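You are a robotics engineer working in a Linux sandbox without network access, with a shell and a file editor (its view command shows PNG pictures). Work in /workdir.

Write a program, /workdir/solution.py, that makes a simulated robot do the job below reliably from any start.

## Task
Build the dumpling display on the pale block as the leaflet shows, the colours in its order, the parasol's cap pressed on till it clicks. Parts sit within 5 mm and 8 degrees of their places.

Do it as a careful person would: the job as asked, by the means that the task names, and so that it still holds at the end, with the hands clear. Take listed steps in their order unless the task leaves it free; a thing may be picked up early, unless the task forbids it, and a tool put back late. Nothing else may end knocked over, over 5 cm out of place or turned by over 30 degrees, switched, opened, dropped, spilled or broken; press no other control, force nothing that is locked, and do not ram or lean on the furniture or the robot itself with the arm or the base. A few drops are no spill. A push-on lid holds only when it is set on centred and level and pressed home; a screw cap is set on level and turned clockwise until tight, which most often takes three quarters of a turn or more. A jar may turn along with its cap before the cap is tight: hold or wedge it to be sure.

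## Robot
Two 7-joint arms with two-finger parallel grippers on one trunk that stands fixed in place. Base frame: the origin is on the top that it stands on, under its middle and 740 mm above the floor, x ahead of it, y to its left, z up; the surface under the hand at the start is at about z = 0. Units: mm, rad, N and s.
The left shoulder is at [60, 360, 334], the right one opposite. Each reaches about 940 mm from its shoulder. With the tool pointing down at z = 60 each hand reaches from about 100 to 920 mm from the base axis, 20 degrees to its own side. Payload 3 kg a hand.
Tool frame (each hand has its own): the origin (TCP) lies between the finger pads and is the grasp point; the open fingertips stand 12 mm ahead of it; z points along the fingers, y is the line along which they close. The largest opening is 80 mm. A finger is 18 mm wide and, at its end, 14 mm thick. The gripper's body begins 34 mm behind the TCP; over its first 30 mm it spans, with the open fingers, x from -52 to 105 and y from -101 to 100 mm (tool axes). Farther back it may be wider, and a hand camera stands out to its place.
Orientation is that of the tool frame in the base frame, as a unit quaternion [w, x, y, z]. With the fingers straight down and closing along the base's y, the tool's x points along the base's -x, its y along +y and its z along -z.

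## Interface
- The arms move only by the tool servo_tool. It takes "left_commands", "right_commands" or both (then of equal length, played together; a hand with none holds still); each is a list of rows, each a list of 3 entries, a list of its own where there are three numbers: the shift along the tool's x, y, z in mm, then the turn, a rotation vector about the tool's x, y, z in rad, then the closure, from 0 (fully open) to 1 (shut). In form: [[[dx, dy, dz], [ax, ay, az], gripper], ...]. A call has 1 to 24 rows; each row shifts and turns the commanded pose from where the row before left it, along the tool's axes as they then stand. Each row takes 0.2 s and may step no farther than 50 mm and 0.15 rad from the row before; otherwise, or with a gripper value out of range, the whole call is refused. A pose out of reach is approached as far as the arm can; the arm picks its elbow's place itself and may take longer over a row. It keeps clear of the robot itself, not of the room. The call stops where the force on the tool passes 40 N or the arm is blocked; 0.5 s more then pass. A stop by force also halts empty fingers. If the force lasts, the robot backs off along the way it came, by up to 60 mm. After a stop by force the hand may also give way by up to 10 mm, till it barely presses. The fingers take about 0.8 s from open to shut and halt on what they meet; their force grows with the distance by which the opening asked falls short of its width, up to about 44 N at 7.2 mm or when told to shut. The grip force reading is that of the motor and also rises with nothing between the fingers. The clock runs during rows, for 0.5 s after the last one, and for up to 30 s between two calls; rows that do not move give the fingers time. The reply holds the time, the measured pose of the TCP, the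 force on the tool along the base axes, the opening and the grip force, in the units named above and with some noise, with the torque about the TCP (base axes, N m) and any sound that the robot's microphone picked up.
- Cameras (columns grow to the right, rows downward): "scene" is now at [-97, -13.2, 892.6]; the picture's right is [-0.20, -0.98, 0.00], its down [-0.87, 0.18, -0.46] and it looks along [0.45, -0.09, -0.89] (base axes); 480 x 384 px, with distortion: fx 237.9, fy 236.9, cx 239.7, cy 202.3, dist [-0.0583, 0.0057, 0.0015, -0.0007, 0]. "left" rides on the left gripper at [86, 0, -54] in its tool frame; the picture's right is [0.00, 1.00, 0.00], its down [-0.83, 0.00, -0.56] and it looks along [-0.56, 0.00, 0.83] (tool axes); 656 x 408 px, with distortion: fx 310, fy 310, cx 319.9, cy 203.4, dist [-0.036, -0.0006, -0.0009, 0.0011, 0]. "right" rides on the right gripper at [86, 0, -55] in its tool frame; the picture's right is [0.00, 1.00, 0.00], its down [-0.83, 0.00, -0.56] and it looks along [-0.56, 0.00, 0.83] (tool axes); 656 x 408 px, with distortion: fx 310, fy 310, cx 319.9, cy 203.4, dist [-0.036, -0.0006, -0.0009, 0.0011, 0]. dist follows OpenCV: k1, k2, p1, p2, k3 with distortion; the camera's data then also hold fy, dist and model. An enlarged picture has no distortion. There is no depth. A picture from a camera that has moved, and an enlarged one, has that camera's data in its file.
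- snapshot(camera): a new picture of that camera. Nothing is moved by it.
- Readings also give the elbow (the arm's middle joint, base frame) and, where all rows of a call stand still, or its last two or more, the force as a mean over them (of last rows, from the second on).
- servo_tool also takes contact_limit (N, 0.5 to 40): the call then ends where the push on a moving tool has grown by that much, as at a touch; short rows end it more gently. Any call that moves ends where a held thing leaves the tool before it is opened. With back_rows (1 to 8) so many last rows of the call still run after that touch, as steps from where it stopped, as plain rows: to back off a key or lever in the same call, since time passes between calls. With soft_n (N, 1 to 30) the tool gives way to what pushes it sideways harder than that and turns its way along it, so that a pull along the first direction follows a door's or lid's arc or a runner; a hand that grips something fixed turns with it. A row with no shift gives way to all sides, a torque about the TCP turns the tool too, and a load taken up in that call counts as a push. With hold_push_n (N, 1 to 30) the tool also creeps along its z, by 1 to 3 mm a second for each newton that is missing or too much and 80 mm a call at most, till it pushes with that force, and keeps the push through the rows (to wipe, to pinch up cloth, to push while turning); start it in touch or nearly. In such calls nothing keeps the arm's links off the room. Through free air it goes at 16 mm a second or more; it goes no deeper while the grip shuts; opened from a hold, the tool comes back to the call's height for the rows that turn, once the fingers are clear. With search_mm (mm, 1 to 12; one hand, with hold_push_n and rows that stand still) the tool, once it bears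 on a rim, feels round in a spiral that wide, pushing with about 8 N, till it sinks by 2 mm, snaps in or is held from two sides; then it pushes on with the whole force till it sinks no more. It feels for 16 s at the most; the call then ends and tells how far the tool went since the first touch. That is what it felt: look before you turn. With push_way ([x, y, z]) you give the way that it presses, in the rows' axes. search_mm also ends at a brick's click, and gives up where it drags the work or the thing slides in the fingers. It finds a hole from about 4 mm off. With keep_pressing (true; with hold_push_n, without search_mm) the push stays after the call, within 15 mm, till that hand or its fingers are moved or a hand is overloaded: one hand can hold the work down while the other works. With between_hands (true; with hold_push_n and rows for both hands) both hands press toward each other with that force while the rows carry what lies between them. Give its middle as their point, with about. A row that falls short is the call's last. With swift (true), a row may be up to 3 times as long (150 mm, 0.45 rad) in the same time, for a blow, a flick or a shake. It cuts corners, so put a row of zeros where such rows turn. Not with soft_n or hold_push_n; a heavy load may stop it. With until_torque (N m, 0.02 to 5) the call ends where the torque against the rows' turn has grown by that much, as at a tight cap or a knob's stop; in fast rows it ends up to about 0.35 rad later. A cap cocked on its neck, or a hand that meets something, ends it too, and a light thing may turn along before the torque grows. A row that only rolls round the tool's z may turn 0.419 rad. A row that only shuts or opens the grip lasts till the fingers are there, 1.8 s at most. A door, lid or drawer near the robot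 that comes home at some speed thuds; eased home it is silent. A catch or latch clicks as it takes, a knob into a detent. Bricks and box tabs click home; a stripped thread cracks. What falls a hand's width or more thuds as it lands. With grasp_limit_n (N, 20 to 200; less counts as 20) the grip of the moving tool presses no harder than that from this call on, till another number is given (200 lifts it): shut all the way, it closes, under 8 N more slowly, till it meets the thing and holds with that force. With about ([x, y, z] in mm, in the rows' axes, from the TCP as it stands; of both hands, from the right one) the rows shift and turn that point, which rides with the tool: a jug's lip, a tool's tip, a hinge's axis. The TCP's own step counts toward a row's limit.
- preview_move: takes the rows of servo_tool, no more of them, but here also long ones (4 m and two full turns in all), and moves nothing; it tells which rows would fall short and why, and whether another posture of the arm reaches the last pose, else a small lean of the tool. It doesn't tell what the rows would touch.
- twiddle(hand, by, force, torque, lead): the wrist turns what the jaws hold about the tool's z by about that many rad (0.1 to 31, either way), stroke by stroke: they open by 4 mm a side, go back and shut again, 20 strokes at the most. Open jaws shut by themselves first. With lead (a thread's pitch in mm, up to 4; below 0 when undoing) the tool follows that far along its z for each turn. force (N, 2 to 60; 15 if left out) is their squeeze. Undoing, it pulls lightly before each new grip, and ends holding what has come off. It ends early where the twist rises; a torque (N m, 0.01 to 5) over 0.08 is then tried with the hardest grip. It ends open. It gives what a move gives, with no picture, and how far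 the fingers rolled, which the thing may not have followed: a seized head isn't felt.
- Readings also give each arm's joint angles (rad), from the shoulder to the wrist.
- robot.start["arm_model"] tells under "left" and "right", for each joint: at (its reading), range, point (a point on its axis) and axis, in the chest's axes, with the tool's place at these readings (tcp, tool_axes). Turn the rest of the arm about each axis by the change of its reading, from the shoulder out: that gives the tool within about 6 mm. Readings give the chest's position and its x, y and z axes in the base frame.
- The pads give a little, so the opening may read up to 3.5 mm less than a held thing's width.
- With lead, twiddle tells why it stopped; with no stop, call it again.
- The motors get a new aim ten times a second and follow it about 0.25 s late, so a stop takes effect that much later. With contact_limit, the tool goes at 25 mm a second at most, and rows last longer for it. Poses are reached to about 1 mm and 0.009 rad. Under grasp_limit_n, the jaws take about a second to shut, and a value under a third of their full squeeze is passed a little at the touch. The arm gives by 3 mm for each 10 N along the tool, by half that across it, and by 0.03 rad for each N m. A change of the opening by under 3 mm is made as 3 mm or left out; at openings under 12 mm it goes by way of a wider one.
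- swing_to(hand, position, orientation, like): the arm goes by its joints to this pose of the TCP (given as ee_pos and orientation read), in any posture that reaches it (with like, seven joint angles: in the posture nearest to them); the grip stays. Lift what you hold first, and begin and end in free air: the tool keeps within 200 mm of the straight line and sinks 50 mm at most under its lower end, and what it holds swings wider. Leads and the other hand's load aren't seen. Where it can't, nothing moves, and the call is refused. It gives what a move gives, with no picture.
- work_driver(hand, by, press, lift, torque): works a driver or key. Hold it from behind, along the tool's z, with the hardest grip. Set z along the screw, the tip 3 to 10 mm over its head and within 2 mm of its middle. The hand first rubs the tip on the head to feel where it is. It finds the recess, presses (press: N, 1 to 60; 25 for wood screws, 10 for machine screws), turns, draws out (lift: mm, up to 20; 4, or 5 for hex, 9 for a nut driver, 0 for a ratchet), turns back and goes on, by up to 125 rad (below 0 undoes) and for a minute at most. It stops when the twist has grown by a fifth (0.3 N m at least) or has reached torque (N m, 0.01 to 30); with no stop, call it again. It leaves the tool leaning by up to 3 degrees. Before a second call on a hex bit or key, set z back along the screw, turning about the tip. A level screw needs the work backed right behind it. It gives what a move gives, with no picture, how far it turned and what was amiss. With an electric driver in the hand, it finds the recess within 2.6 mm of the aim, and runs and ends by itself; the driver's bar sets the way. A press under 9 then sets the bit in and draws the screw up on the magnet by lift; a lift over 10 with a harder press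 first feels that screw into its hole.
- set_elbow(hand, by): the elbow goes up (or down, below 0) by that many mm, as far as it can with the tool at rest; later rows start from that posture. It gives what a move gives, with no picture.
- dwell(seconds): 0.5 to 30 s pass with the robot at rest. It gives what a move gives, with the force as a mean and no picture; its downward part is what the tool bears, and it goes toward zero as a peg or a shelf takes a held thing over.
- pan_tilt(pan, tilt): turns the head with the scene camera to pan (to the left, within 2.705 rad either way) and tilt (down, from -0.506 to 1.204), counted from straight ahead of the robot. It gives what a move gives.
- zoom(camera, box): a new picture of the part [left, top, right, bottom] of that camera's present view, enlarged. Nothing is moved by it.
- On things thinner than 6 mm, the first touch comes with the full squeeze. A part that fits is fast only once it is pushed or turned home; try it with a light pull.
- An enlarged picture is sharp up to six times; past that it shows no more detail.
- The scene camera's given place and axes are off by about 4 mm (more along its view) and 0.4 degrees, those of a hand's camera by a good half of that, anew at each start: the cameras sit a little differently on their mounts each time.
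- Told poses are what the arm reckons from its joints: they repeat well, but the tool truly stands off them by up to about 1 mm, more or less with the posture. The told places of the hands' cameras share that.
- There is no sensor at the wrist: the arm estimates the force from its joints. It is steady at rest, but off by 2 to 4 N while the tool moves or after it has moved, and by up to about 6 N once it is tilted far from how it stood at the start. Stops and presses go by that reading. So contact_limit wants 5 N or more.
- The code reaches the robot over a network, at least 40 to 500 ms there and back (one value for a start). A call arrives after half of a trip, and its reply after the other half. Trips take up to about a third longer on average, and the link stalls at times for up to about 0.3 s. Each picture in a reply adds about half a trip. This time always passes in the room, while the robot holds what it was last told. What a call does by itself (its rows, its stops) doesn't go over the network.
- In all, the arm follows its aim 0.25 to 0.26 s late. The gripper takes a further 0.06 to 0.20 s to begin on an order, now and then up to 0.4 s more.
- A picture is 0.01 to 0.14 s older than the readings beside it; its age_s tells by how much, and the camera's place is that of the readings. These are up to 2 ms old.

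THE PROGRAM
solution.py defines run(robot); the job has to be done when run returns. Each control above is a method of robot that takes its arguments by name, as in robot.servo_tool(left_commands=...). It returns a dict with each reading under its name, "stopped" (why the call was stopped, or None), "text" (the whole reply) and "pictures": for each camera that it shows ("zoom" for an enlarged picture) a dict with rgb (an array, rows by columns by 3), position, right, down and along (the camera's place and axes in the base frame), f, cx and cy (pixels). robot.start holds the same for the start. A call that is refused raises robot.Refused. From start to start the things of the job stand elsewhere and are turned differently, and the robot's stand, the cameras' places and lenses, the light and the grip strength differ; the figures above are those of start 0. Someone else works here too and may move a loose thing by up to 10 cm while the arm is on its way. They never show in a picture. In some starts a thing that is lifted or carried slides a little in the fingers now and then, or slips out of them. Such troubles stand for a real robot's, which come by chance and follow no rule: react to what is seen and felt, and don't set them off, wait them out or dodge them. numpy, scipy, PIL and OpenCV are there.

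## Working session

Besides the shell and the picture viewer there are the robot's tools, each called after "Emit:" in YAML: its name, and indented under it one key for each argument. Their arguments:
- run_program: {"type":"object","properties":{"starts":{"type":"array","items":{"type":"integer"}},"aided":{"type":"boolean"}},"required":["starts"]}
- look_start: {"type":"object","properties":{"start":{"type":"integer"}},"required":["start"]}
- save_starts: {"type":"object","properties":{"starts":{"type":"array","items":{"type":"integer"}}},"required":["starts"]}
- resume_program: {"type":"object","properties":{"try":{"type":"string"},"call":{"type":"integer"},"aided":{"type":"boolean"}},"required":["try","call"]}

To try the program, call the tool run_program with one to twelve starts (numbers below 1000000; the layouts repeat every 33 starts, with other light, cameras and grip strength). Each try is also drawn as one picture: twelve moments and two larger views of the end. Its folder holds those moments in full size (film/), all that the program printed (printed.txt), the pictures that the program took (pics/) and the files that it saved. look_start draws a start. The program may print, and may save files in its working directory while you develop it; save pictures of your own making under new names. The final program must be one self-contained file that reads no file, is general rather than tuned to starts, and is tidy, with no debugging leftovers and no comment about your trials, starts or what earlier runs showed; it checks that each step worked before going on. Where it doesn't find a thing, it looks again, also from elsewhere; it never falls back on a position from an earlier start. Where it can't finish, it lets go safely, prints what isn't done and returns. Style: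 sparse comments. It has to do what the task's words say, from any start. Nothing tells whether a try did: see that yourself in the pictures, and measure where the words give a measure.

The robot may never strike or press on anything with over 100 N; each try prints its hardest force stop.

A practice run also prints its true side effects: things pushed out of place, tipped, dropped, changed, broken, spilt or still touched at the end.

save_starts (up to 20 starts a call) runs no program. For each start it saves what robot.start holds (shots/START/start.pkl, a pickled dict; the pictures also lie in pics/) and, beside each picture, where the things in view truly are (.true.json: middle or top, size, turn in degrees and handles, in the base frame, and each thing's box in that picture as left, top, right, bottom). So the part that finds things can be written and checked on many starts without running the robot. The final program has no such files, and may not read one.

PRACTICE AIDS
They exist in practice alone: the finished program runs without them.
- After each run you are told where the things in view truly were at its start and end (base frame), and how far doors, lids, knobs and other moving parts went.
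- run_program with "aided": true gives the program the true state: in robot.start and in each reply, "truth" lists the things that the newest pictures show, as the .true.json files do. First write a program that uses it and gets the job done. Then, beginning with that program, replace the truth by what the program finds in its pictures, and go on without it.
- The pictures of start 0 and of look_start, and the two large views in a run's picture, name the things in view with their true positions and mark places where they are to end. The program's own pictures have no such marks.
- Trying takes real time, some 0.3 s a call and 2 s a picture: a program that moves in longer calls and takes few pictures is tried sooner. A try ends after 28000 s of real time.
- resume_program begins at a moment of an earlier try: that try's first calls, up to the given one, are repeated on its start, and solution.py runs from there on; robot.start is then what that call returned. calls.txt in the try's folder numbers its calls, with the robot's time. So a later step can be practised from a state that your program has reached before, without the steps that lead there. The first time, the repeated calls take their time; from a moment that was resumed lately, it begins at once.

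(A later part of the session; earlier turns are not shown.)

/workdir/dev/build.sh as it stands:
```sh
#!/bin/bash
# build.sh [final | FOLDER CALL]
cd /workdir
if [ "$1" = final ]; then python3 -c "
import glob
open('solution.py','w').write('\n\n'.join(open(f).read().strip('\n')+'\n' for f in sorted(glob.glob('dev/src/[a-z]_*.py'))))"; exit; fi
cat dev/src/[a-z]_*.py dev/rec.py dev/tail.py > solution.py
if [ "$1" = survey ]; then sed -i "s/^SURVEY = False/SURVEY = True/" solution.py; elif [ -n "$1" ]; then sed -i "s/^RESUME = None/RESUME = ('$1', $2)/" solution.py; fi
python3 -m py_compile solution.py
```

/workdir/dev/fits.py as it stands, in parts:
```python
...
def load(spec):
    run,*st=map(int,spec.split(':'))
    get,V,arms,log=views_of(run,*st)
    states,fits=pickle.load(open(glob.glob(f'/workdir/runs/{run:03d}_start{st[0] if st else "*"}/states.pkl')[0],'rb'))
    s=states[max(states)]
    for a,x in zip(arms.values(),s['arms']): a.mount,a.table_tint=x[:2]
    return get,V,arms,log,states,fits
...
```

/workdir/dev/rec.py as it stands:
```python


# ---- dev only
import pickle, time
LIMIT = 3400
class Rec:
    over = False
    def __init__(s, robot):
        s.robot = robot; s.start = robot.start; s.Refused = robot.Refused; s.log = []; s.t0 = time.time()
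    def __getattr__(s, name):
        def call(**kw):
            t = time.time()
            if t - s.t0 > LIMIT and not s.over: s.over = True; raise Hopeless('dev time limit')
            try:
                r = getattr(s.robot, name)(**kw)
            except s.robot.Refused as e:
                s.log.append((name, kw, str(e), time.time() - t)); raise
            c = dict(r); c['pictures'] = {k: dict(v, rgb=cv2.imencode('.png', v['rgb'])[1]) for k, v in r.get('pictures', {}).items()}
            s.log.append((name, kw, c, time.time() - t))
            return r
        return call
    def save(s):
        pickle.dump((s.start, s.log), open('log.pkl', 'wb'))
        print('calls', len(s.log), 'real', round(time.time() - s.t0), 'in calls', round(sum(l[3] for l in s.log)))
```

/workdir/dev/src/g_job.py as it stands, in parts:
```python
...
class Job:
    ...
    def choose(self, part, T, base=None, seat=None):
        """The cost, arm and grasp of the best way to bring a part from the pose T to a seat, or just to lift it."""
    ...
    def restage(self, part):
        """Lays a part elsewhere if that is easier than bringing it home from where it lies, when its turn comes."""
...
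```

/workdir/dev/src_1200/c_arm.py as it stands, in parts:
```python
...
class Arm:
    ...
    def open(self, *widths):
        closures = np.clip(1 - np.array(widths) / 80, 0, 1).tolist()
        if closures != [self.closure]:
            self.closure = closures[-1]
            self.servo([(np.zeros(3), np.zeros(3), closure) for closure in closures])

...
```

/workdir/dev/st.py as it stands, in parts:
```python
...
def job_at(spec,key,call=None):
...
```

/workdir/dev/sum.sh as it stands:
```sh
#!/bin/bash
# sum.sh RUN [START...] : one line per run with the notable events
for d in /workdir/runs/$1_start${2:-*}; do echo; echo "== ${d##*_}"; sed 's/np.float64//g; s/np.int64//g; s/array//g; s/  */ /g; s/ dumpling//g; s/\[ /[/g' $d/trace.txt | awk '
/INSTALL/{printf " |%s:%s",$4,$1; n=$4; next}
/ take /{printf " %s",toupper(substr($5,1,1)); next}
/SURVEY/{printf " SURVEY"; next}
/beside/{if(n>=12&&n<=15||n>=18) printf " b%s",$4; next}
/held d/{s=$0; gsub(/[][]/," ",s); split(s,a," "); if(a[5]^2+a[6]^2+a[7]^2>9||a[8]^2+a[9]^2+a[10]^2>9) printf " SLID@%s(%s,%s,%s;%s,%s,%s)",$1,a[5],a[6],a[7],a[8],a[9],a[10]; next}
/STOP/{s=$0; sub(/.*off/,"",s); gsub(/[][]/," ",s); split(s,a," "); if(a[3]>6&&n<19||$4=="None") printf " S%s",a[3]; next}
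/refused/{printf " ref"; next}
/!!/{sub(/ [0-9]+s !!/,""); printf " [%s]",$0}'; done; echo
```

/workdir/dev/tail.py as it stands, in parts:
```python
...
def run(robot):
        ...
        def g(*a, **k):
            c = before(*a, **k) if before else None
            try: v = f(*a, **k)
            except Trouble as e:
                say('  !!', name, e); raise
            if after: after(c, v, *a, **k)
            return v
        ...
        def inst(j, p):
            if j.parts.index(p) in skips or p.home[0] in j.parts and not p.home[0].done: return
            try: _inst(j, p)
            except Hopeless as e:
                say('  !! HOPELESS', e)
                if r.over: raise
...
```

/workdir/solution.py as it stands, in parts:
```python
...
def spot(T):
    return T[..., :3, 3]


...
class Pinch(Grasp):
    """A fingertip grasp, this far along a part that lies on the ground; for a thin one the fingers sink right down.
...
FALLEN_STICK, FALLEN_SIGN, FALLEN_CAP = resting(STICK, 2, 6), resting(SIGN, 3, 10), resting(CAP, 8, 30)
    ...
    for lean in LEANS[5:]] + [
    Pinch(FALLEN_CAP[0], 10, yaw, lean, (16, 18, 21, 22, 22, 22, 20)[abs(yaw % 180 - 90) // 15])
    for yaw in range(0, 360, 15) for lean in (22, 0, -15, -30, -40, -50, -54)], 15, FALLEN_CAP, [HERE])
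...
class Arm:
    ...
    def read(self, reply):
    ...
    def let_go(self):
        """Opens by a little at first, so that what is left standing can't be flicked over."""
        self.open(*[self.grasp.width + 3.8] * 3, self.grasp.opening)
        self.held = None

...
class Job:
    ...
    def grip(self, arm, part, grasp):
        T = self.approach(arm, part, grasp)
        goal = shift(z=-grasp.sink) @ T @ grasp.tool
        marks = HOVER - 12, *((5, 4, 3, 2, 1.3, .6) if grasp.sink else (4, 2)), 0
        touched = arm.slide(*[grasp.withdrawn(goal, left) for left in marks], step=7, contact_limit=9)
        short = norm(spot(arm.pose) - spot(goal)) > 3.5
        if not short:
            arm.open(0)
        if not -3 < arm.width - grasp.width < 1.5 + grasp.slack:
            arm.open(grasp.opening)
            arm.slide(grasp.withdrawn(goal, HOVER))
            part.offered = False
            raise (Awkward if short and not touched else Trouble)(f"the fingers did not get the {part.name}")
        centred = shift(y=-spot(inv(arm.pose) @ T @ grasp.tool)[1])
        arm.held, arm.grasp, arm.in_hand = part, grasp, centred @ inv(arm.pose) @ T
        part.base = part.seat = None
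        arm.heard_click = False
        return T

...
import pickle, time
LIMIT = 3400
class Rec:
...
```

View /workdir/runs/054_start214/film.png

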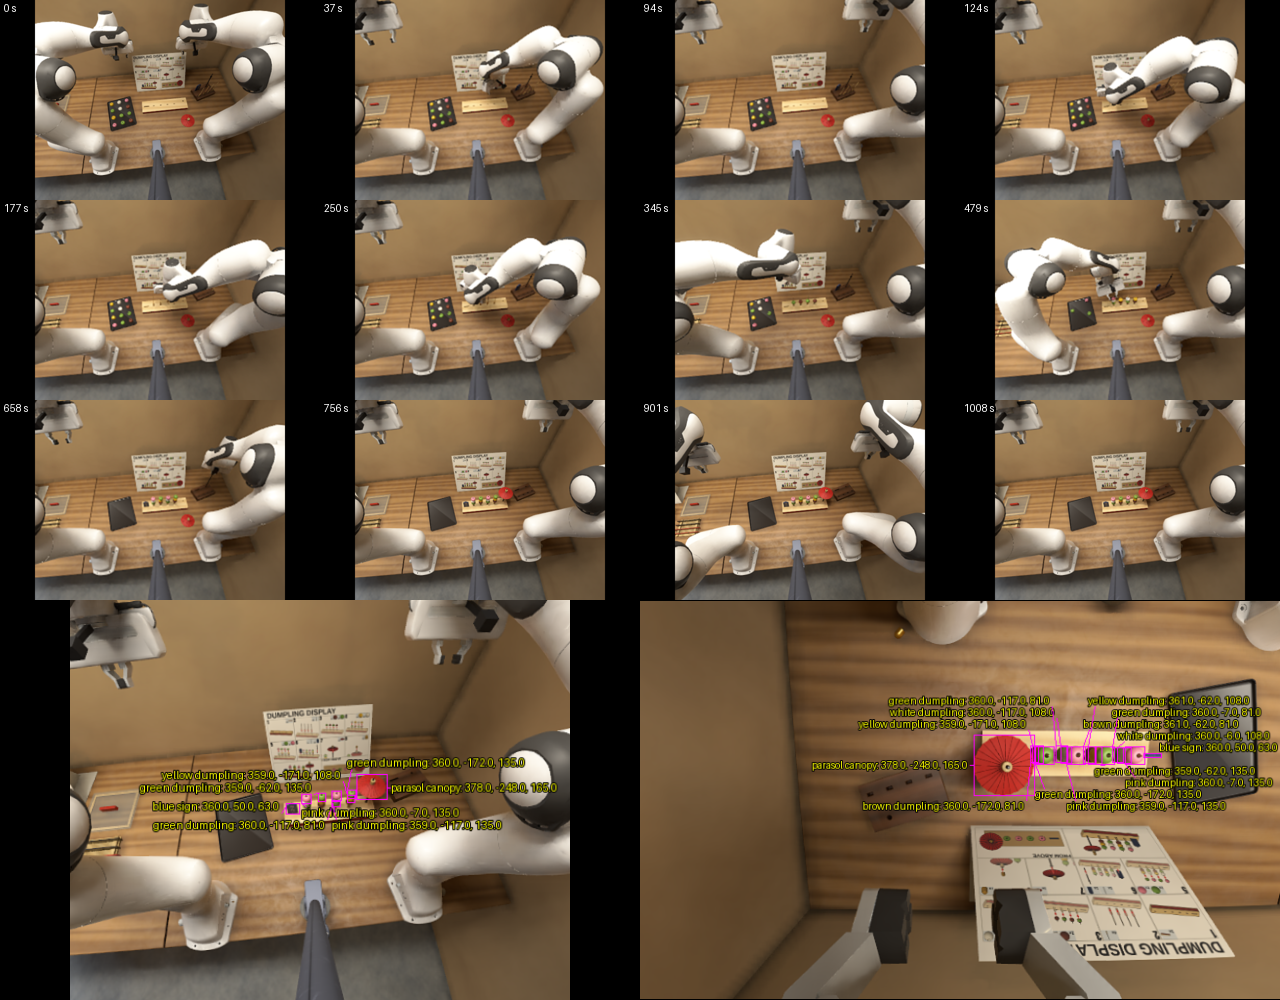

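```bash
cd /workdir; grep -m1 "found cap" runs/054_start214/trace.txt; awk '$1>=409 && $1<=420' runs/054_start214/trace.txt | grep -v "fit block\|fixtures" | cut -c1-160 | tail -12; echo; awk '$1>=440 && $1<=492' runs/054_start216/trace.txt | grep -v "fit block\|fixtures" | cut -c1-160; python3 - <<'EOF'
import pickle
log=pickle.load(open('/workdir/runs/054_start214/log.pkl','rb'))[1]
for k in (432,436,441,446,451,452,486,490):
    l=log[k]; print(k+1,l[0],l[2].get('right_joint angles'),l[2].get('right_ee_pos'),l[2].get('right_gripper_width'), l[2]['text'][:150].split('\n')[0])
log=pickle.load(open('/workdir/runs/054_start216/log.pkl','rb'))[1]
for k in range(460,466):
    l=log[k]; print(k+1,l[0],l[2].get('t'),l[2].get('stopped'),l[2].get('right_gripper_width'),l[2].get('right_ee_pos'),l[2].get('heard'))
EOF
```

```text
44 48s   found cap (array([ 110.9, -445.6,    8. ]), array([ 0.9, -0.3,  0. ]))
411 722s    fit pole 0.59 d [ 0.7 -1.3 -0. ] [-0.6 -0.5 -0.3]
411 722s    fit canopy 0.60 d [ 0.2 -0.2  0.1] [-0.4 -0.3  0. ]
411 722s    beside 0.7 [ 0.4 -0.6  0. ] base [0.2 0.1]
412 736s  take cap right [ -1.5   9.6  15.5 105.5  96.9 -19.6] at [ 110.9 -445.6    8. ]
416 742s    fit cap 0.89 d [-2.  -0.4  0.1] [ 0.   0.  -0.6]
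416 742s    fit cap 0.42 d [-2.1 -0.5  0. ] [ 0.  -0.  -0.5]
416 742s    fit cap 0.89 d [-2.  -0.4  0.1] [ 0.   0.  -0.6]
417 746s    slide 9  off [ 1.4 -1.4  1.5] F [2.1, 1.3, 1.4] w 30.2 
420 749s   !! grip the fingers did not get the cap
420 749s INSTALL 19 cap
420 749s SURVEY 1

441 726s    fit pole 0.60 d [0.6 0.  0.1] [-0.1 -0.1 -0.3]
441 726s    fit canopy 0.63 d [ 0.1 -0.1  0.4] [-0.1 -0.3  0. ]
441 726s    beside 0.4 [ 0.4 -0.   0. ] base [-0.   0.2]
441 726s  take cap right [-5.5  9.6  8.5 75.4 30.5 51.8] at [ 192.6 -377.1    8. ]
445 743s    fit cap 0.92 d [-0.7  0.1  0. ] [-0.   0.  -0.2]
445 743s    fit cap 0.59 d [ 2.8 -3.3 -0.1] [ 0.   0.  -0.3]
445 743s    fit cap 0.92 d [-0.7  0.1  0. ] [-0.   0.  -0.2]
446 747s    slide 9  off [-0.  -0.1 -0.7] F [-0.2, 2.8, -1.3] w 34.0 
447 748s  took w 20.1 inhand [ -5.4  -9.6   7.8 -75.6 -30.3 -51.6]
448 749s  give cap None
451 757s    held d [0. 0. 0.] [-0. -0.  0.]
453 760s    settled [0.1 0.  0. ]
454 762s    slide 8 STOP off [ 0.2 -0.3  3.3] F [-3.1, 2.5, -0.3] w 19.6 
457 765s    fit cap 0.88 d [-0.9  3.7  0. ] [ -0.    0.  -17.3]
457 765s    beside 227.2 [-188.   127.6   -0. ] base None
457 765s INSTALL 19 cap
457 765s  take cap right [ -8.9   0.   14.    0.  120.    0. ] at [180.4 -21.3   8. ]
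460 770s    fit cap 0.70 d [-0.4 -0.1  0.1] [-0.   0.   0.3]
460 770s    fit cap 0.43 d [-1.8 -0.2 -0. ] [0.  0.  0.8]
460 770s    fit cap 0.70 d [-0.4 -0.1  0.1] [-0.   0.   0.3]
461 773s    slide 9  off [-0.3  0.5  0.3] F [-2.3, 1.3, 0.4] w 28.5 
462 774s  took w 14.8 inhand [   7.2   -0.    15.1   -0.2 -120.    -0.1]
463 776s  give cap pole
465 779s   !! swing the right arm was stopped on its way
465 779s   !! give the right arm was stopped on its way
465 779s  give cap None
465 779s   !! give the cap slipped out
465 779s SURVEY 1
472 784s   found cap (array([248.5,  -4.8,   8. ]), array([-1. , -0.2,  0. ]))
472 784s  take cap right [ -7.9   0.   14.    0.  105.    0. ] at [248.5  -4.8   8. ]
477 802s    fit cap 0.73 d [ 0.4 -0.6 -0. ] [ 0.   0.  -0.2]
477 802s    fit cap 0.33 d [ 4.7  0.5 -0.1] [ 0.  -0.  -0.2]
477 802s    fit cap 0.73 d [ 0.4 -0.6 -0. ] [ 0.   0.  -0.2]
478 806s    slide 9  off [ 0.1  0.  -0.8] F [0.4, 0.7, -0.1] w 27.9 
479 808s  took w 15.0 inhand [  11.6    0.    10.8   -0.1 -105.1    0. ]
480 809s  give cap pole
484 818s    held d [ 0.7  0.2 -0.1] [-0.   0.6 -0. ]
486 820s    fit pole 0.68 d [ 0.4 -0.1 -0.2] [ 0.  -0.1  0. ]
487 821s    settled [-0.3  0.2 -0.2]
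488 823s    slide 8  off [0.1 0.1 2.9] F [-2.6, 1.2, 6.0] w 15.0 
489 825s    slide 20 STOP off [ 1.   0.5 15.1] F [-1.6, 1.4, 1.0] w 15.0 snap
490 826s    slide 8  off [-0.1 -0.2 -0.1] F [-0.3, 1.9, 1.9] w 15.0 
433 servo_tool [-1.122, 0.367, 0.302, 2.897, -0.494, 0.887, 0.176] [124.0, -455.8, 20.3] 28.1 t: 776.9
437 servo_tool [-1.138, 0.375, 0.318, 2.892, -0.501, 0.899, 0.19] [123.7, -455.3, 20.4] 28.1 t: 813.2
442 servo_tool [-1.288, 0.311, 0.335, 2.923, -0.36, 0.829, 0.159] [127.4, -460.4, 23.7] 31.0 t: 830.7
447 servo_tool [-1.166, 0.374, 0.339, 2.896, -0.513, 0.892, 0.194] [125.1, -455.0, 19.9] 28.1 t: 868.6
452 servo_tool [-0.944, 0.354, 0.063, 2.896, -0.209, 0.843, 0.052] [121.3, -455.9, 18.7] 31.0 t: 890.5
453 servo_tool [-0.944, 0.354, 0.063, 2.896, -0.209, 0.843, 0.052] [121.3, -455.9, 18.7] 14.8 t: 891.6
487 servo_tool [-0.972, 0.279, 0.052, 2.936, -0.175, 0.805, 0.035] [123.8, -461.7, 25.8] 28.1 t: 994.3
491 servo_tool [-0.96, 0.284, 0.045, 2.932, -0.178, 0.801, 0.033] [123.7, -462.3, 24.8] 28.1 t: 1002.3
461 servo_tool 773.4 None 28.5 [193.3, -17.7, 17.3] None
462 servo_tool 774.4 None 14.8 [193.3, -17.7, 17.5] None
463 servo_tool 776.0 None 14.8 [193.4, -18.4, 72.1] None
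464 swing_to 778.3 stopped (right hand): the held thing left the tool; the commanded pose is now the measured one 0.0 [202.0, -23.2, 99.1] None
465 swing_to 779.2 None 0.0 [192.8, -18.6, 72.5] None
466 servo_tool 780.5 None 0.0 [192.8, -18.6, 72.0] None
```

```bash
cd /workdir; python3 - <<'EOF'
import pickle
s0,log=pickle.load(open('/workdir/runs/054_start214/log.pkl','rb'))[:2]
print(log[417][2]['right_gripper_width'],log[416][2]['right_joint angles'])
print(s0['arm_model']['right']['range'])
for k in (432,486):
    t=log[k][2]['text']; print([l for l in t.split('\n') if not l.startswith(('left','right_','chest','head'))])
EOF
for d in runs/*_start16 runs/*_start49 runs/*_start82 runs/*_start115 runs/*_start148 runs/*_start181; do [ -f $d/trace.txt ] && { echo $d; grep -A8 "take cap" $d/trace.txt | grep -v "fit " | cut -c1-130 | head -14; }; done 2>/dev/null; cat dev/st.py
```

```text
14.8 [-0.791, 0.346, -0.007, 2.902, -0.201, 0.833, 0.028]
[[-2.86234, 2.86234], [-1.72788, 1.72788], [-2.86234, 2.86234], [0.10472, 3.03687], [-2.86234, 2.86234], [-0.57596, 3.12414], [-3.64774, 2.07694]]
['t: 776.9', "right joints allow a turn about the tool's z of: [0.0, -0.175]"]
['t: 994.3', "right hand out of reach, approached as far as the arm can: row 7 (row 7: the arm would meet the robot's body; short by 3.0 mm and 0.0 rad)", "right joints allow a turn about the tool's z of: [0.0, -0.349]"]
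runs/025_start16
runs/032_start49
200 383s  take cap right [ -0.    8.2  15.8 107.9 107.9 -33. ] at [ 109.1 -445.6    8. ]
204 386s    refused right [-12.   1.   5.  30.  -4.  11.   0.] [ 124.  -451.1   71.2]
204 386s    refused right [-12.   1.   5.  30.  -4.  11.   0.] [ 124.  -451.1   71.2]
204 386s   !! grip no room for the right hand
204 386s  take cap right [ -0.    8.2  15.8 107.9 107.9 -33. ] at [ 109.1 -445.6    8. ]
205 386s    refused right [-11.   1.   5.  30.  -3.  11.   0.] [ 124.  -451.1   71.2]
205 386s   !! grip no room for the right hand
205 386s  take cap right [ -0.    8.2  15.8 107.9 107.9 -33. ] at [ 109.1 -445.6    8. ]
206 386s    refused right [-11.   1.   5.  30.  -3.  11.   0.] [ 124.  -451.1   71.2]
206 386s   !! grip no room for the right hand
206 386s  take cap right [ -0.    8.2  15.8 107.9 107.9 -33. ] at [ 109.1 -445.6    8. ]
207 386s    refused right [-11.   1.   5.  30.  -3.  11.   0.] [ 124.  -451.1   71.2]
207 386s   !! grip no room for the right hand
207 386s  take cap right [ -0.    8.2  15.8 107.9 107.9 -33. ] at [ 109.1 -445.6    8. ]
runs/037_start49
358 571s  take cap right [ -0.    9.6  15.7 106.7 106.7 -34.7] at [ 108.7 -445.1    8. ]
363 580s    slide 9  off [ 3.4 -1.7  2.6] F [2.1, -2.3, 1.3] w 28.3 
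364 582s   !! grip the fingers did not get the cap
364 582s  take cap right [ -0.    9.6  15.7 106.7 106.7 -34.7] at [ 108.6 -445.7    8. ]
367 588s    slide 9  off [ 5.1 -2.4  3.7] F [2.5, -2.1, 1.3] w 28.3 
368 588s   !! grip the fingers did not get the cap
368 588s  take cap right [ -0.    8.6  15.4 104.1 104.1 -37.9] at [ 108.4 -445.5    7.9]
371 595s    slide 9  off [12.  -3.9 10.5] F [0.9, -2.4, 1.2] w 28.3 
372 596s   !! grip the fingers did not get the cap
372 596s  take cap right [ -0.    9.6  15.7 106.7 106.7 -34.7] at [ 108.5 -445.6    7.9]
375 601s    slide 9  off [ 5.3 -2.4  4.9] F [1.2, -2.6, 1.0] w 28.3 
376 602s   !! grip the fingers did not get the cap
376 602s  take cap right [ -0.    8.6  15.4 104.1 104.1 -37.9] at [ 108.2 -445.4    7.9]
379 607s    slide 9  off [11.9 -4.  11.1] F [3.0, -2.0, 0.8] w 28.3 
runs/039_start49
380 623s  take cap right [ -1.5   9.6  15.5 105.5  96.9 -19.6] at [ 109.7 -445.3    8. ]
385 632s    slide 9  off [ 2.4 -2.3  2. ] F [2.3, -2.4, 0.8] w 30.0 
386 633s   !! grip the fingers did not get the cap
386 633s INSTALL 19 cap
386 633s  take cap right [ -1.4   8.6  15.2 103.6  94.2 -23. ] at [ 108.6 -445.5    8.2]
389 646s    slide 9  off [ 9.1 -6.9  8.9] F [2.2, -2.5, -0.5] w 30.0 
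390 647s   !! grip the fingers did not get the cap
390 647s  take cap right [ -1.5   9.6  15.5 105.5  96.9 -19.6] at [ 108.1 -445.1    8.3]
393 662s    slide 9  off [ 1.9 -1.   1.6] F [1.5, -2.6, 0.9] w 30.0 
394 663s  took w 15.4 inhand [   1.1   -2.8   20.7 -105.7  -96.9   19.4]
395 665s  give cap None
399 677s    held d [-0.1  0.3  1. ] [-0.9 -0.6  0.6]
402 680s    settled [ 0.1 -0.   0.3]
--
runs/052_start181
import sys; sys.path.insert(0,'/workdir')
from dev.fits import *
def job_at(spec,key,call=None):
    run,*st=map(int,spec.split(':'))
    d=glob.glob(f'/workdir/runs/{run:03d}_start{st[0] if st else "*"}')[0]
    s0,log=pickle.load(open(d+'/log.pkl','rb'))[:2]; states,fits=pickle.load(open(d+'/states.pkl','rb'))
    j=Job(Rb(s0)); s=states[key]; T=j.fixtures+j.parts
    for t,(b,seat,done) in zip(T,s['things']): t.base,t.seat,t.done=None if b is None else T[b],seat,done
    for a,x in zip(j.arms,s['arms']): a.mount,a.table_tint,a.parked,a.closure=x
    j.walls,j.room=s['walls'],s['room']
    r=[l[2] for l in log[:call or key] if isinstance(l[2],dict) and 'left_ee_pos' in l[2]][-1]
    for a in j.arms: a.read(r)
    return j
```

```bash
cd /workdir; python3 - <<'EOF'
from dev.ed import *
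rep(B,'''    Pinch(FALLEN_CAP[0], 10, yaw, lean, (16, 18, 21, 22, 22, 22, 20)[abs(yaw % 180 - 90) // 15])''',
'''    Pinch(FALLEN_CAP[0], 10, yaw, lean, 16, slack=(0, 2, 5, 6, 6, 6, 4)[abs(yaw % 180 - 90) // 15])''')
rep(C,'''self.open(*[self.grasp.width + 3.8] * 3, self.grasp.opening)''','''self.open(*[max(self.grasp.width, self.width + .7) + 3.8] * 3, self.grasp.opening)''')
rep(G,'''        short = norm(spot(arm.pose) - spot(goal)) > 3.5
        if not short:''','''        short = norm((spot(arm.pose) - spot(goal)) * [.6, .6, 1]) > 3.5
        if not short:''')
EOF
grep -h "took w" runs/05[34]*/trace.txt | awk '{printf "%d\n",$5*2}' | sort -n | uniq -c | awk '{printf "%.1f:%d ",$2/2,$1}'; echo; cat dev/drops.sh; S=$(python3 -c "print({s:([],list(range(17))) for s in (247,280,313,346,379,412)})"); dev/drops.sh "$S" 0; grep -n "^DROPS" solution.py | cut -c1-100
```

```text
3.0:60 3.5:4 5.0:21 5.5:11 14.5:5 15.0:15 15.5:5 16.0:11 19.0:3 19.5:2 20.0:1 29.0:1 29.5:116 30.0:100 30.5:5 
#!/bin/bash
# drops.sh 'python dict' SEED
cd /workdir; dev/build.sh $3 $4; python3 - "$1" "$2" <<'P'
import sys
s=open('solution.py').read().replace("DROPS, SEED = {}, 0",f"DROPS, SEED = {sys.argv[1]}, {sys.argv[2]}"); open('solution.py','w').write(s)
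P
python3 -m py_compile solution.py
1886:DROPS, SEED = {247: ([], [0, 1, 2, 3, 4, 5, 6, 7, 8, 9, 10, 11, 12, 13, 14, 15, 16]), 280: ([],
```

Emit:
run_program:
  starts: [247,280,313,346,379,412]
  aided: true

```text
start 247: the program ran to its end; ended at 637 s after 220 calls; force stops 0; side effects: none; picture: runs/055_start247/film.png
truly, at the start (base frame, mm): bamboo stick middle [405.0, -391.0, 85.0], turned -73.0 degrees; bamboo stick middle [419.0, -434.0, 85.0], turned -73.0 degrees; bamboo stick middle [432.0, -477.0, 85.0], turned -73.0 degrees; bamboo stick middle [446.0, -520.0, 85.0], turned -73.0 degrees; green dumpling middle [320.0, 189.0, 18.0], turned -79.0 degrees; white dumpling middle [430.0, 273.0, 18.0], turned -79.0 degrees; pink dumpling middle [236.0, 299.0, 18.0], turned -79.0 degrees; brown dumpling middle [381.0, 200.0, 18.0], turned -79.0 degrees; yellow dumpling middle [297.0, 310.0, 18.0], turned -79.0 degrees; green dumpling middle [358.0, 322.0, 18.0], turned -79.0 degrees; green dumpling middle [248.0, 238.0, 18.0], turned -79.0 degrees; white dumpling middle [369.0, 261.0, 18.0], turned -79.0 degrees; pink dumpling middle [442.0, 212.0, 18.0], turned -79.0 degrees; brown dumpling middle [259.0, 177.0, 18.0], turned -79.0 degrees; yellow dumpling middle [418.0, 334.0, 18.0], turned -79.0 degrees; green dumpling middle [308.0, 250.0, 18.0], turned -79.0 degrees
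truly, at the end (base frame, mm): bamboo stick middle [405.0, -391.0, 85.0], turned -73.0 degrees; bamboo stick middle [419.0, -434.0, 85.0], turned -73.0 degrees; bamboo stick middle [432.0, -477.0, 85.0], turned -73.0 degrees; bamboo stick middle [446.0, -520.0, 85.0], turned -73.0 degrees; green dumpling middle [320.0, 189.0, 18.0], turned -79.0 degrees; white dumpling middle [430.0, 273.0, 18.0], turned -79.0 degrees; pink dumpling middle [236.0, 299.0, 18.0], turned -79.0 degrees; brown dumpling middle [381.0, 200.0, 18.0], turned -79.0 degrees; yellow dumpling middle [297.0, 310.0, 18.0], turned -79.0 degrees; green dumpling middle [358.0, 322.0, 18.0], turned -79.0 degrees; green dumpling middle [248.0, 238.0, 18.0], turned -79.0 degrees; white dumpling middle [369.0, 261.0, 18.0], turned -79.0 degrees; pink dumpling middle [442.0, 212.0, 18.0], turned -79.0 degrees; brown dumpling middle [259.0, 177.0, 18.0], turned -79.0 degrees; yellow dumpling middle [418.0, 334.0, 18.0], turned -79.0 degrees; green dumpling middle [308.0, 250.0, 18.0], turned -79.0 degrees
cap: there is no way to bring the cap to its place
cap: there is no way to bring the cap to its place
cap: there is no way to bring the cap to its place
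cap: there is no way to bring the cap to its place
cap: there is no way to bring the cap to its place
cap: there is no way to bring the cap to its place
cap: there is no way to bring the cap to its place
cap: there is no way to bring the cap to its place
calls 220 real 1774 in calls 799
robot time 590

start 280: the program ran to its end; ended at 543 s after 220 calls; force stops 0; side effects: none; picture: runs/055_start280/film.png
truly, at the start (base frame, mm): bamboo stick middle [405.0, -391.0, 85.0], turned -73.0 degrees; bamboo stick middle [419.0, -434.0, 85.0], turned -73.0 degrees; bamboo stick middle [432.0, -477.0, 85.0], turned -73.0 degrees; bamboo stick middle [446.0, -520.0, 85.0], turned -73.0 degrees; green dumpling middle [320.0, 189.0, 18.0], turned -79.0 degrees; white dumpling middle [430.0, 273.0, 18.0], turned -79.0 degrees; pink dumpling middle [236.0, 299.0, 18.0], turned -79.0 degrees; brown dumpling middle [381.0, 200.0, 18.0], turned -79.0 degrees; yellow dumpling middle [297.0, 310.0, 18.0], turned -79.0 degrees; green dumpling middle [358.0, 322.0, 18.0], turned -79.0 degrees; green dumpling middle [248.0, 238.0, 18.0], turned -79.0 degrees; white dumpling middle [369.0, 261.0, 18.0], turned -79.0 degrees; pink dumpling middle [442.0, 212.0, 18.0], turned -79.0 degrees; brown dumpling middle [259.0, 177.0, 18.0], turned -79.0 degrees; yellow dumpling middle [418.0, 334.0, 18.0], turned -79.0 degrees; green dumpling middle [308.0, 250.0, 18.0], turned -79.0 degrees
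truly, at the end (base frame, mm): bamboo stick middle [405.0, -391.0, 85.0], turned -73.0 degrees; bamboo stick middle [419.0, -434.0, 85.0], turned -73.0 degrees; bamboo stick middle [432.0, -477.0, 85.0], turned -73.0 degrees; bamboo stick middle [446.0, -520.0, 85.0], turned -73.0 degrees; green dumpling middle [320.0, 189.0, 18.0], turned -79.0 degrees; white dumpling middle [430.0, 273.0, 18.0], turned -79.0 degrees; pink dumpling middle [236.0, 299.0, 18.0], turned -79.0 degrees; brown dumpling middle [381.0, 200.0, 18.0], turned -79.0 degrees; yellow dumpling middle [297.0, 310.0, 18.0], turned -79.0 degrees; green dumpling middle [358.0, 322.0, 18.0], turned -79.0 degrees; green dumpling middle [248.0, 238.0, 18.0], turned -79.0 degrees; white dumpling middle [369.0, 261.0, 18.0], turned -79.0 degrees; pink dumpling middle [442.0, 212.0, 18.0], turned -79.0 degrees; brown dumpling middle [259.0, 177.0, 18.0], turned -79.0 degrees; yellow dumpling middle [418.0, 334.0, 18.0], turned -79.0 degrees; green dumpling middle [308.0, 250.0, 18.0], turned -79.0 degrees
cap: there is no way to bring the cap to its place
cap: there is no way to bring the cap to its place
cap: there is no way to bring the cap to its place
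cap: there is no way to bring the cap to its place
cap: there is no way to bring the cap to its place
cap: there is no way to bring the cap to its place
cap: there is no way to bring the cap to its place
cap: there is no way to bring the cap to its place
calls 220 real 1672 in calls 758
robot time 501

start 313: the program ran to its end; ended at 658 s after 225 calls; force stops 0; side effects: none; picture: runs/055_start313/film.png
truly, at the start (base frame, mm): bamboo stick middle [405.0, -391.0, 85.0], turned -73.0 degrees; bamboo stick middle [419.0, -434.0, 85.0], turned -73.0 degrees; bamboo stick middle [432.0, -477.0, 85.0], turned -73.0 degrees; bamboo stick middle [446.0, -520.0, 85.0], turned -73.0 degrees; green dumpling middle [320.0, 189.0, 18.0], turned -79.0 degrees; white dumpling middle [430.0, 273.0, 18.0], turned -79.0 degrees; pink dumpling middle [236.0, 299.0, 18.0], turned -79.0 degrees; brown dumpling middle [381.0, 201.0, 18.0], turned -79.0 degrees; yellow dumpling middle [297.0, 311.0, 18.0], turned -79.0 degrees; green dumpling middle [358.0, 322.0, 18.0], turned -79.0 degrees; green dumpling middle [248.0, 238.0, 18.0], turned -79.0 degrees; white dumpling middle [369.0, 261.0, 18.0], turned -79.0 degrees; pink dumpling middle [442.0, 212.0, 18.0], turned -79.0 degrees; brown dumpling middle [259.0, 177.0, 18.0], turned -79.0 degrees; yellow dumpling middle [418.0, 334.0, 18.0], turned -79.0 degrees; green dumpling middle [308.0, 250.0, 18.0], turned -79.0 degrees
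truly, at the end (base frame, mm): bamboo stick middle [405.0, -391.0, 85.0], turned -73.0 degrees; bamboo stick middle [419.0, -434.0, 85.0], turned -73.0 degrees; bamboo stick middle [432.0, -477.0, 85.0], turned -73.0 degrees; bamboo stick middle [446.0, -520.0, 85.0], turned -73.0 degrees; green dumpling middle [320.0, 189.0, 18.0], turned -79.0 degrees; white dumpling middle [430.0, 273.0, 18.0], turned -79.0 degrees; pink dumpling middle [236.0, 299.0, 18.0], turned -79.0 degrees; brown dumpling middle [381.0, 201.0, 18.0], turned -79.0 degrees; yellow dumpling middle [297.0, 311.0, 18.0], turned -79.0 degrees; green dumpling middle [358.0, 322.0, 18.0], turned -79.0 degrees; green dumpling middle [248.0, 238.0, 18.0], turned -79.0 degrees; white dumpling middle [369.0, 261.0, 18.0], turned -79.0 degrees; pink dumpling middle [442.0, 212.0, 18.0], turned -79.0 degrees; brown dumpling middle [259.0, 177.0, 18.0], turned -79.0 degrees; yellow dumpling middle [418.0, 334.0, 18.0], turned -79.0 degrees; green dumpling middle [308.0, 250.0, 18.0], turned -79.0 degrees
cap: there is no way to bring the cap to its place
cap: there is no way to bring the cap to its place
cap: there is no way to bring the cap to its place
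cap: there is no way to bring the cap to its place
cap: there is no way to bring the cap to its place
cap: there is no way to bring the cap to its place
cap: there is no way to bring the cap to its place
cap: there is no way to bring the cap to its place
calls 225 real 1774 in calls 794
robot time 600

start 346: the program ran to its end; ended at 622 s after 221 calls; force stops 0; side effects: none; picture: runs/055_start346/film.png
truly, at the start (base frame, mm): bamboo stick middle [405.0, -391.0, 85.0], turned -73.0 degrees; bamboo stick middle [419.0, -434.0, 85.0], turned -73.0 degrees; bamboo stick middle [432.0, -477.0, 85.0], turned -73.0 degrees; bamboo stick middle [446.0, -520.0, 85.0], turned -73.0 degrees; green dumpling middle [320.0, 189.0, 18.0], turned -79.0 degrees; white dumpling middle [430.0, 273.0, 18.0], turned -79.0 degrees; pink dumpling middle [236.0, 299.0, 18.0], turned -79.0 degrees; brown dumpling middle [381.0, 201.0, 18.0], turned -79.0 degrees; yellow dumpling middle [297.0, 311.0, 18.0], turned -79.0 degrees; green dumpling middle [358.0, 322.0, 18.0], turned -79.0 degrees; green dumpling middle [248.0, 238.0, 18.0], turned -79.0 degrees; white dumpling middle [369.0, 261.0, 18.0], turned -79.0 degrees; pink dumpling middle [442.0, 212.0, 18.0], turned -79.0 degrees; brown dumpling middle [259.0, 177.0, 18.0], turned -79.0 degrees; yellow dumpling middle [418.0, 334.0, 18.0], turned -79.0 degrees; green dumpling middle [308.0, 250.0, 18.0], turned -79.0 degrees
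truly, at the end (base frame, mm): bamboo stick middle [405.0, -391.0, 85.0], turned -73.0 degrees; bamboo stick middle [419.0, -434.0, 85.0], turned -73.0 degrees; bamboo stick middle [432.0, -477.0, 85.0], turned -73.0 degrees; bamboo stick middle [446.0, -520.0, 85.0], turned -73.0 degrees; green dumpling middle [320.0, 189.0, 18.0], turned -79.0 degrees; white dumpling middle [430.0, 273.0, 18.0], turned -79.0 degrees; pink dumpling middle [236.0, 299.0, 18.0], turned -79.0 degrees; brown dumpling middle [381.0, 201.0, 18.0], turned -79.0 degrees; yellow dumpling middle [297.0, 311.0, 18.0], turned -79.0 degrees; green dumpling middle [358.0, 322.0, 18.0], turned -79.0 degrees; green dumpling middle [248.0, 238.0, 18.0], turned -79.0 degrees; white dumpling middle [369.0, 261.0, 18.0], turned -79.0 degrees; pink dumpling middle [442.0, 212.0, 18.0], turned -79.0 degrees; brown dumpling middle [259.0, 177.0, 18.0], turned -79.0 degrees; yellow dumpling middle [418.0, 334.0, 18.0], turned -79.0 degrees; green dumpling middle [308.0, 250.0, 18.0], turned -79.0 degrees
cap: there is no way to bring the cap to its place
cap: there is no way to bring the cap to its place
cap: there is no way to bring the cap to its place
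cap: there is no way to bring the cap to its place
cap: there is no way to bring the cap to its place
cap: there is no way to bring the cap to its place
cap: there is no way to bring the cap to its place
cap: there is no way to bring the cap to its place
calls 221 real 1693 in calls 747
robot time 576

start 379: the program ran to its end; ended at 643 s after 222 calls; force stops 0; side effects: none; picture: runs/055_start379/film.png
truly, at the start (base frame, mm): bamboo stick middle [405.0, -391.0, 85.0], turned -73.0 degrees; bamboo stick middle [419.0, -434.0, 85.0], turned -73.0 degrees; bamboo stick middle [432.0, -477.0, 85.0], turned -73.0 degrees; bamboo stick middle [446.0, -520.0, 85.0], turned -73.0 degrees; green dumpling middle [320.0, 189.0, 18.0], turned -79.0 degrees; white dumpling middle [430.0, 273.0, 18.0], turned -79.0 degrees; pink dumpling middle [236.0, 299.0, 18.0], turned -79.0 degrees; brown dumpling middle [381.0, 201.0, 18.0], turned -79.0 degrees; yellow dumpling middle [297.0, 311.0, 18.0], turned -79.0 degrees; green dumpling middle [358.0, 322.0, 18.0], turned -79.0 degrees; green dumpling middle [248.0, 238.0, 18.0], turned -79.0 degrees; white dumpling middle [369.0, 261.0, 18.0], turned -79.0 degrees; pink dumpling middle [442.0, 212.0, 18.0], turned -79.0 degrees; brown dumpling middle [259.0, 177.0, 18.0], turned -79.0 degrees; yellow dumpling middle [418.0, 334.0, 18.0], turned -79.0 degrees; green dumpling middle [308.0, 250.0, 18.0], turned -79.0 degrees
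truly, at the end (base frame, mm): bamboo stick middle [405.0, -391.0, 85.0], turned -73.0 degrees; bamboo stick middle [419.0, -434.0, 85.0], turned -73.0 degrees; bamboo stick middle [433.0, -477.0, 85.0], turned -73.0 degrees; bamboo stick middle [446.0, -520.0, 85.0], turned -73.0 degrees; green dumpling middle [320.0, 189.0, 18.0], turned -79.0 degrees; white dumpling middle [430.0, 273.0, 18.0], turned -79.0 degrees; pink dumpling middle [236.0, 299.0, 18.0], turned -79.0 degrees; brown dumpling middle [381.0, 201.0, 18.0], turned -79.0 degrees; yellow dumpling middle [297.0, 311.0, 18.0], turned -79.0 degrees; green dumpling middle [358.0, 322.0, 18.0], turned -79.0 degrees; green dumpling middle [248.0, 238.0, 18.0], turned -79.0 degrees; white dumpling middle [369.0, 261.0, 18.0], turned -79.0 degrees; pink dumpling middle [442.0, 212.0, 18.0], turned -79.0 degrees; brown dumpling middle [259.0, 177.0, 18.0], turned -79.0 degrees; yellow dumpling middle [418.0, 334.0, 18.0], turned -79.0 degrees; green dumpling middle [308.0, 250.0, 18.0], turned -79.0 degrees
cap: there is no way to bring the cap to its place
cap: there is no way to bring the cap to its place
cap: there is no way to bring the cap to its place
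cap: there is no way to bring the cap to its place
cap: there is no way to bring the cap to its place
cap: there is no way to bring the cap to its place
cap: there is no way to bring the cap to its place
cap: there is no way to bring the cap to its place
calls 222 real 1773 in calls 822
robot time 597

start 412: the program ran to its end; ended at 598 s after 222 calls; force stops 0; side effects: none; picture: runs/055_start412/film.png
truly, at the start (base frame, mm): bamboo stick middle [405.0, -391.0, 85.0], turned -73.0 degrees; bamboo stick middle [419.0, -434.0, 85.0], turned -73.0 degrees; bamboo stick middle [432.0, -477.0, 85.0], turned -73.0 degrees; bamboo stick middle [446.0, -520.0, 85.0], turned -73.0 degrees; green dumpling middle [320.0, 189.0, 18.0], turned -79.0 degrees; white dumpling middle [430.0, 273.0, 18.0], turned -79.0 degrees; pink dumpling middle [236.0, 299.0, 18.0], turned -79.0 degrees; brown dumpling middle [381.0, 201.0, 18.0], turned -79.0 degrees; yellow dumpling middle [297.0, 311.0, 18.0], turned -79.0 degrees; green dumpling middle [358.0, 322.0, 18.0], turned -79.0 degrees; green dumpling middle [248.0, 238.0, 18.0], turned -79.0 degrees; white dumpling middle [369.0, 261.0, 18.0], turned -79.0 degrees; pink dumpling middle [442.0, 212.0, 18.0], turned -79.0 degrees; brown dumpling middle [259.0, 177.0, 18.0], turned -79.0 degrees; yellow dumpling middle [418.0, 334.0, 18.0], turned -79.0 degrees; green dumpling middle [308.0, 250.0, 18.0], turned -79.0 degrees
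truly, at the end (base frame, mm): bamboo stick middle [405.0, -391.0, 85.0], turned -73.0 degrees; bamboo stick middle [419.0, -434.0, 85.0], turned -73.0 degrees; bamboo stick middle [432.0, -477.0, 85.0], turned -73.0 degrees; bamboo stick middle [446.0, -520.0, 85.0], turned -73.0 degrees; green dumpling middle [320.0, 189.0, 18.0], turned -79.0 degrees; white dumpling middle [430.0, 273.0, 18.0], turned -79.0 degrees; pink dumpling middle [236.0, 299.0, 18.0], turned -79.0 degrees; brown dumpling middle [381.0, 201.0, 18.0], turned -79.0 degrees; yellow dumpling middle [297.0, 311.0, 18.0], turned -79.0 degrees; green dumpling middle [358.0, 322.0, 18.0], turned -79.0 degrees; green dumpling middle [248.0, 238.0, 18.0], turned -79.0 degrees; white dumpling middle [369.0, 261.0, 18.0], turned -79.0 degrees; pink dumpling middle [442.0, 212.0, 18.0], turned -79.0 degrees; brown dumpling middle [259.0, 177.0, 18.0], turned -79.0 degrees; yellow dumpling middle [418.0, 334.0, 18.0], turned -79.0 degrees; green dumpling middle [308.0, 250.0, 18.0], turned -79.0 degrees
cap: there is no way to bring the cap to its place
cap: there is no way to bring the cap to its place
cap: there is no way to bring the cap to its place
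cap: there is no way to bring the cap to its place
cap: there is no way to bring the cap to its place
cap: there is no way to bring the cap to its place
cap: there is no way to bring the cap to its place
cap: there is no way to bring the cap to its place
calls 222 real 1661 in calls 711
robot time 553
```

```bash
cd /workdir; dev/build.sh; dev/sum.sh 055 247 | cut -c1-400; python3 - <<'EOF'
import sys,time,pickle; sys.path.insert(0,'/workdir')
from dev.st import *
print(sorted(pickle.load(open('runs/054_start214/states.pkl','rb'))[0])[-6:], sorted(pickle.load(open('runs/055_start247/states.pkl','rb'))[0]))
for spec,key in (('54:214',411),('55:247',None)):
    if key is None: key=sorted(pickle.load(open('runs/055_start247/states.pkl','rb'))[0])[-1]
    j=job_at(spec,key); t=time.time(); c,a,g=j.choose(j.cap,j.cap.pose); print(spec,key,spot(j.cap.pose).round(1),c,a and a.side,g and (spot(g.tool).round(1),g.width,g.slack),round(time.time()-t))
    def fake(p,b,s): print('move',p.name,b,spot(s).round())
    j.move=fake; t=time.time()
    try: j.restage(j.cap)
    except Trouble as e: print(e)
    print('restage',round(time.time()-t))
EOF
```

```text
== start247
 SURVEY |17:44 R |18:64 R b0.3 |19:86 SURVEY SURVEY SURVEY SURVEY SURVEY SURVEY SURVEY [220 HOPELESS the cap could not be put in its place]
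[323, 341, 369, 389, 411, 420] [44, 64, 86]
54:214 411 [ 110.9 -445.6    8. ] 31.143704686524533 right (array([-2.8,  9.6, 14.9]), 16, 5) 1
move cap None [185. -11.   8.]
restage 8
55:247 86 [ 110.9 -446.3    8. ] 30.843141227898343 right (array([-2.8,  9.6, 14.9]), 16, 5) 2
restage 2
```

```bash
cd /workdir; python3 - <<'EOF'
s=open('dev/tail.py').read()
a="            if j.parts.index(p) in skips or p.home[0] in j.parts and not p.home[0].done: return\n"
assert a in s
s=s.replace(a,"            if j.parts.index(p) in skips: p.done = True\n"+a)
open('dev/tail.py','w').write(s)
EOF
S=$(python3 -c "print({s:([],list(range(17))) for s in (247,280,313,346)})"); dev/drops.sh "$S" 0; sed -i 's/^LIMIT = 3400/LIMIT = 600/' solution.py
```

```text
(no output)
```

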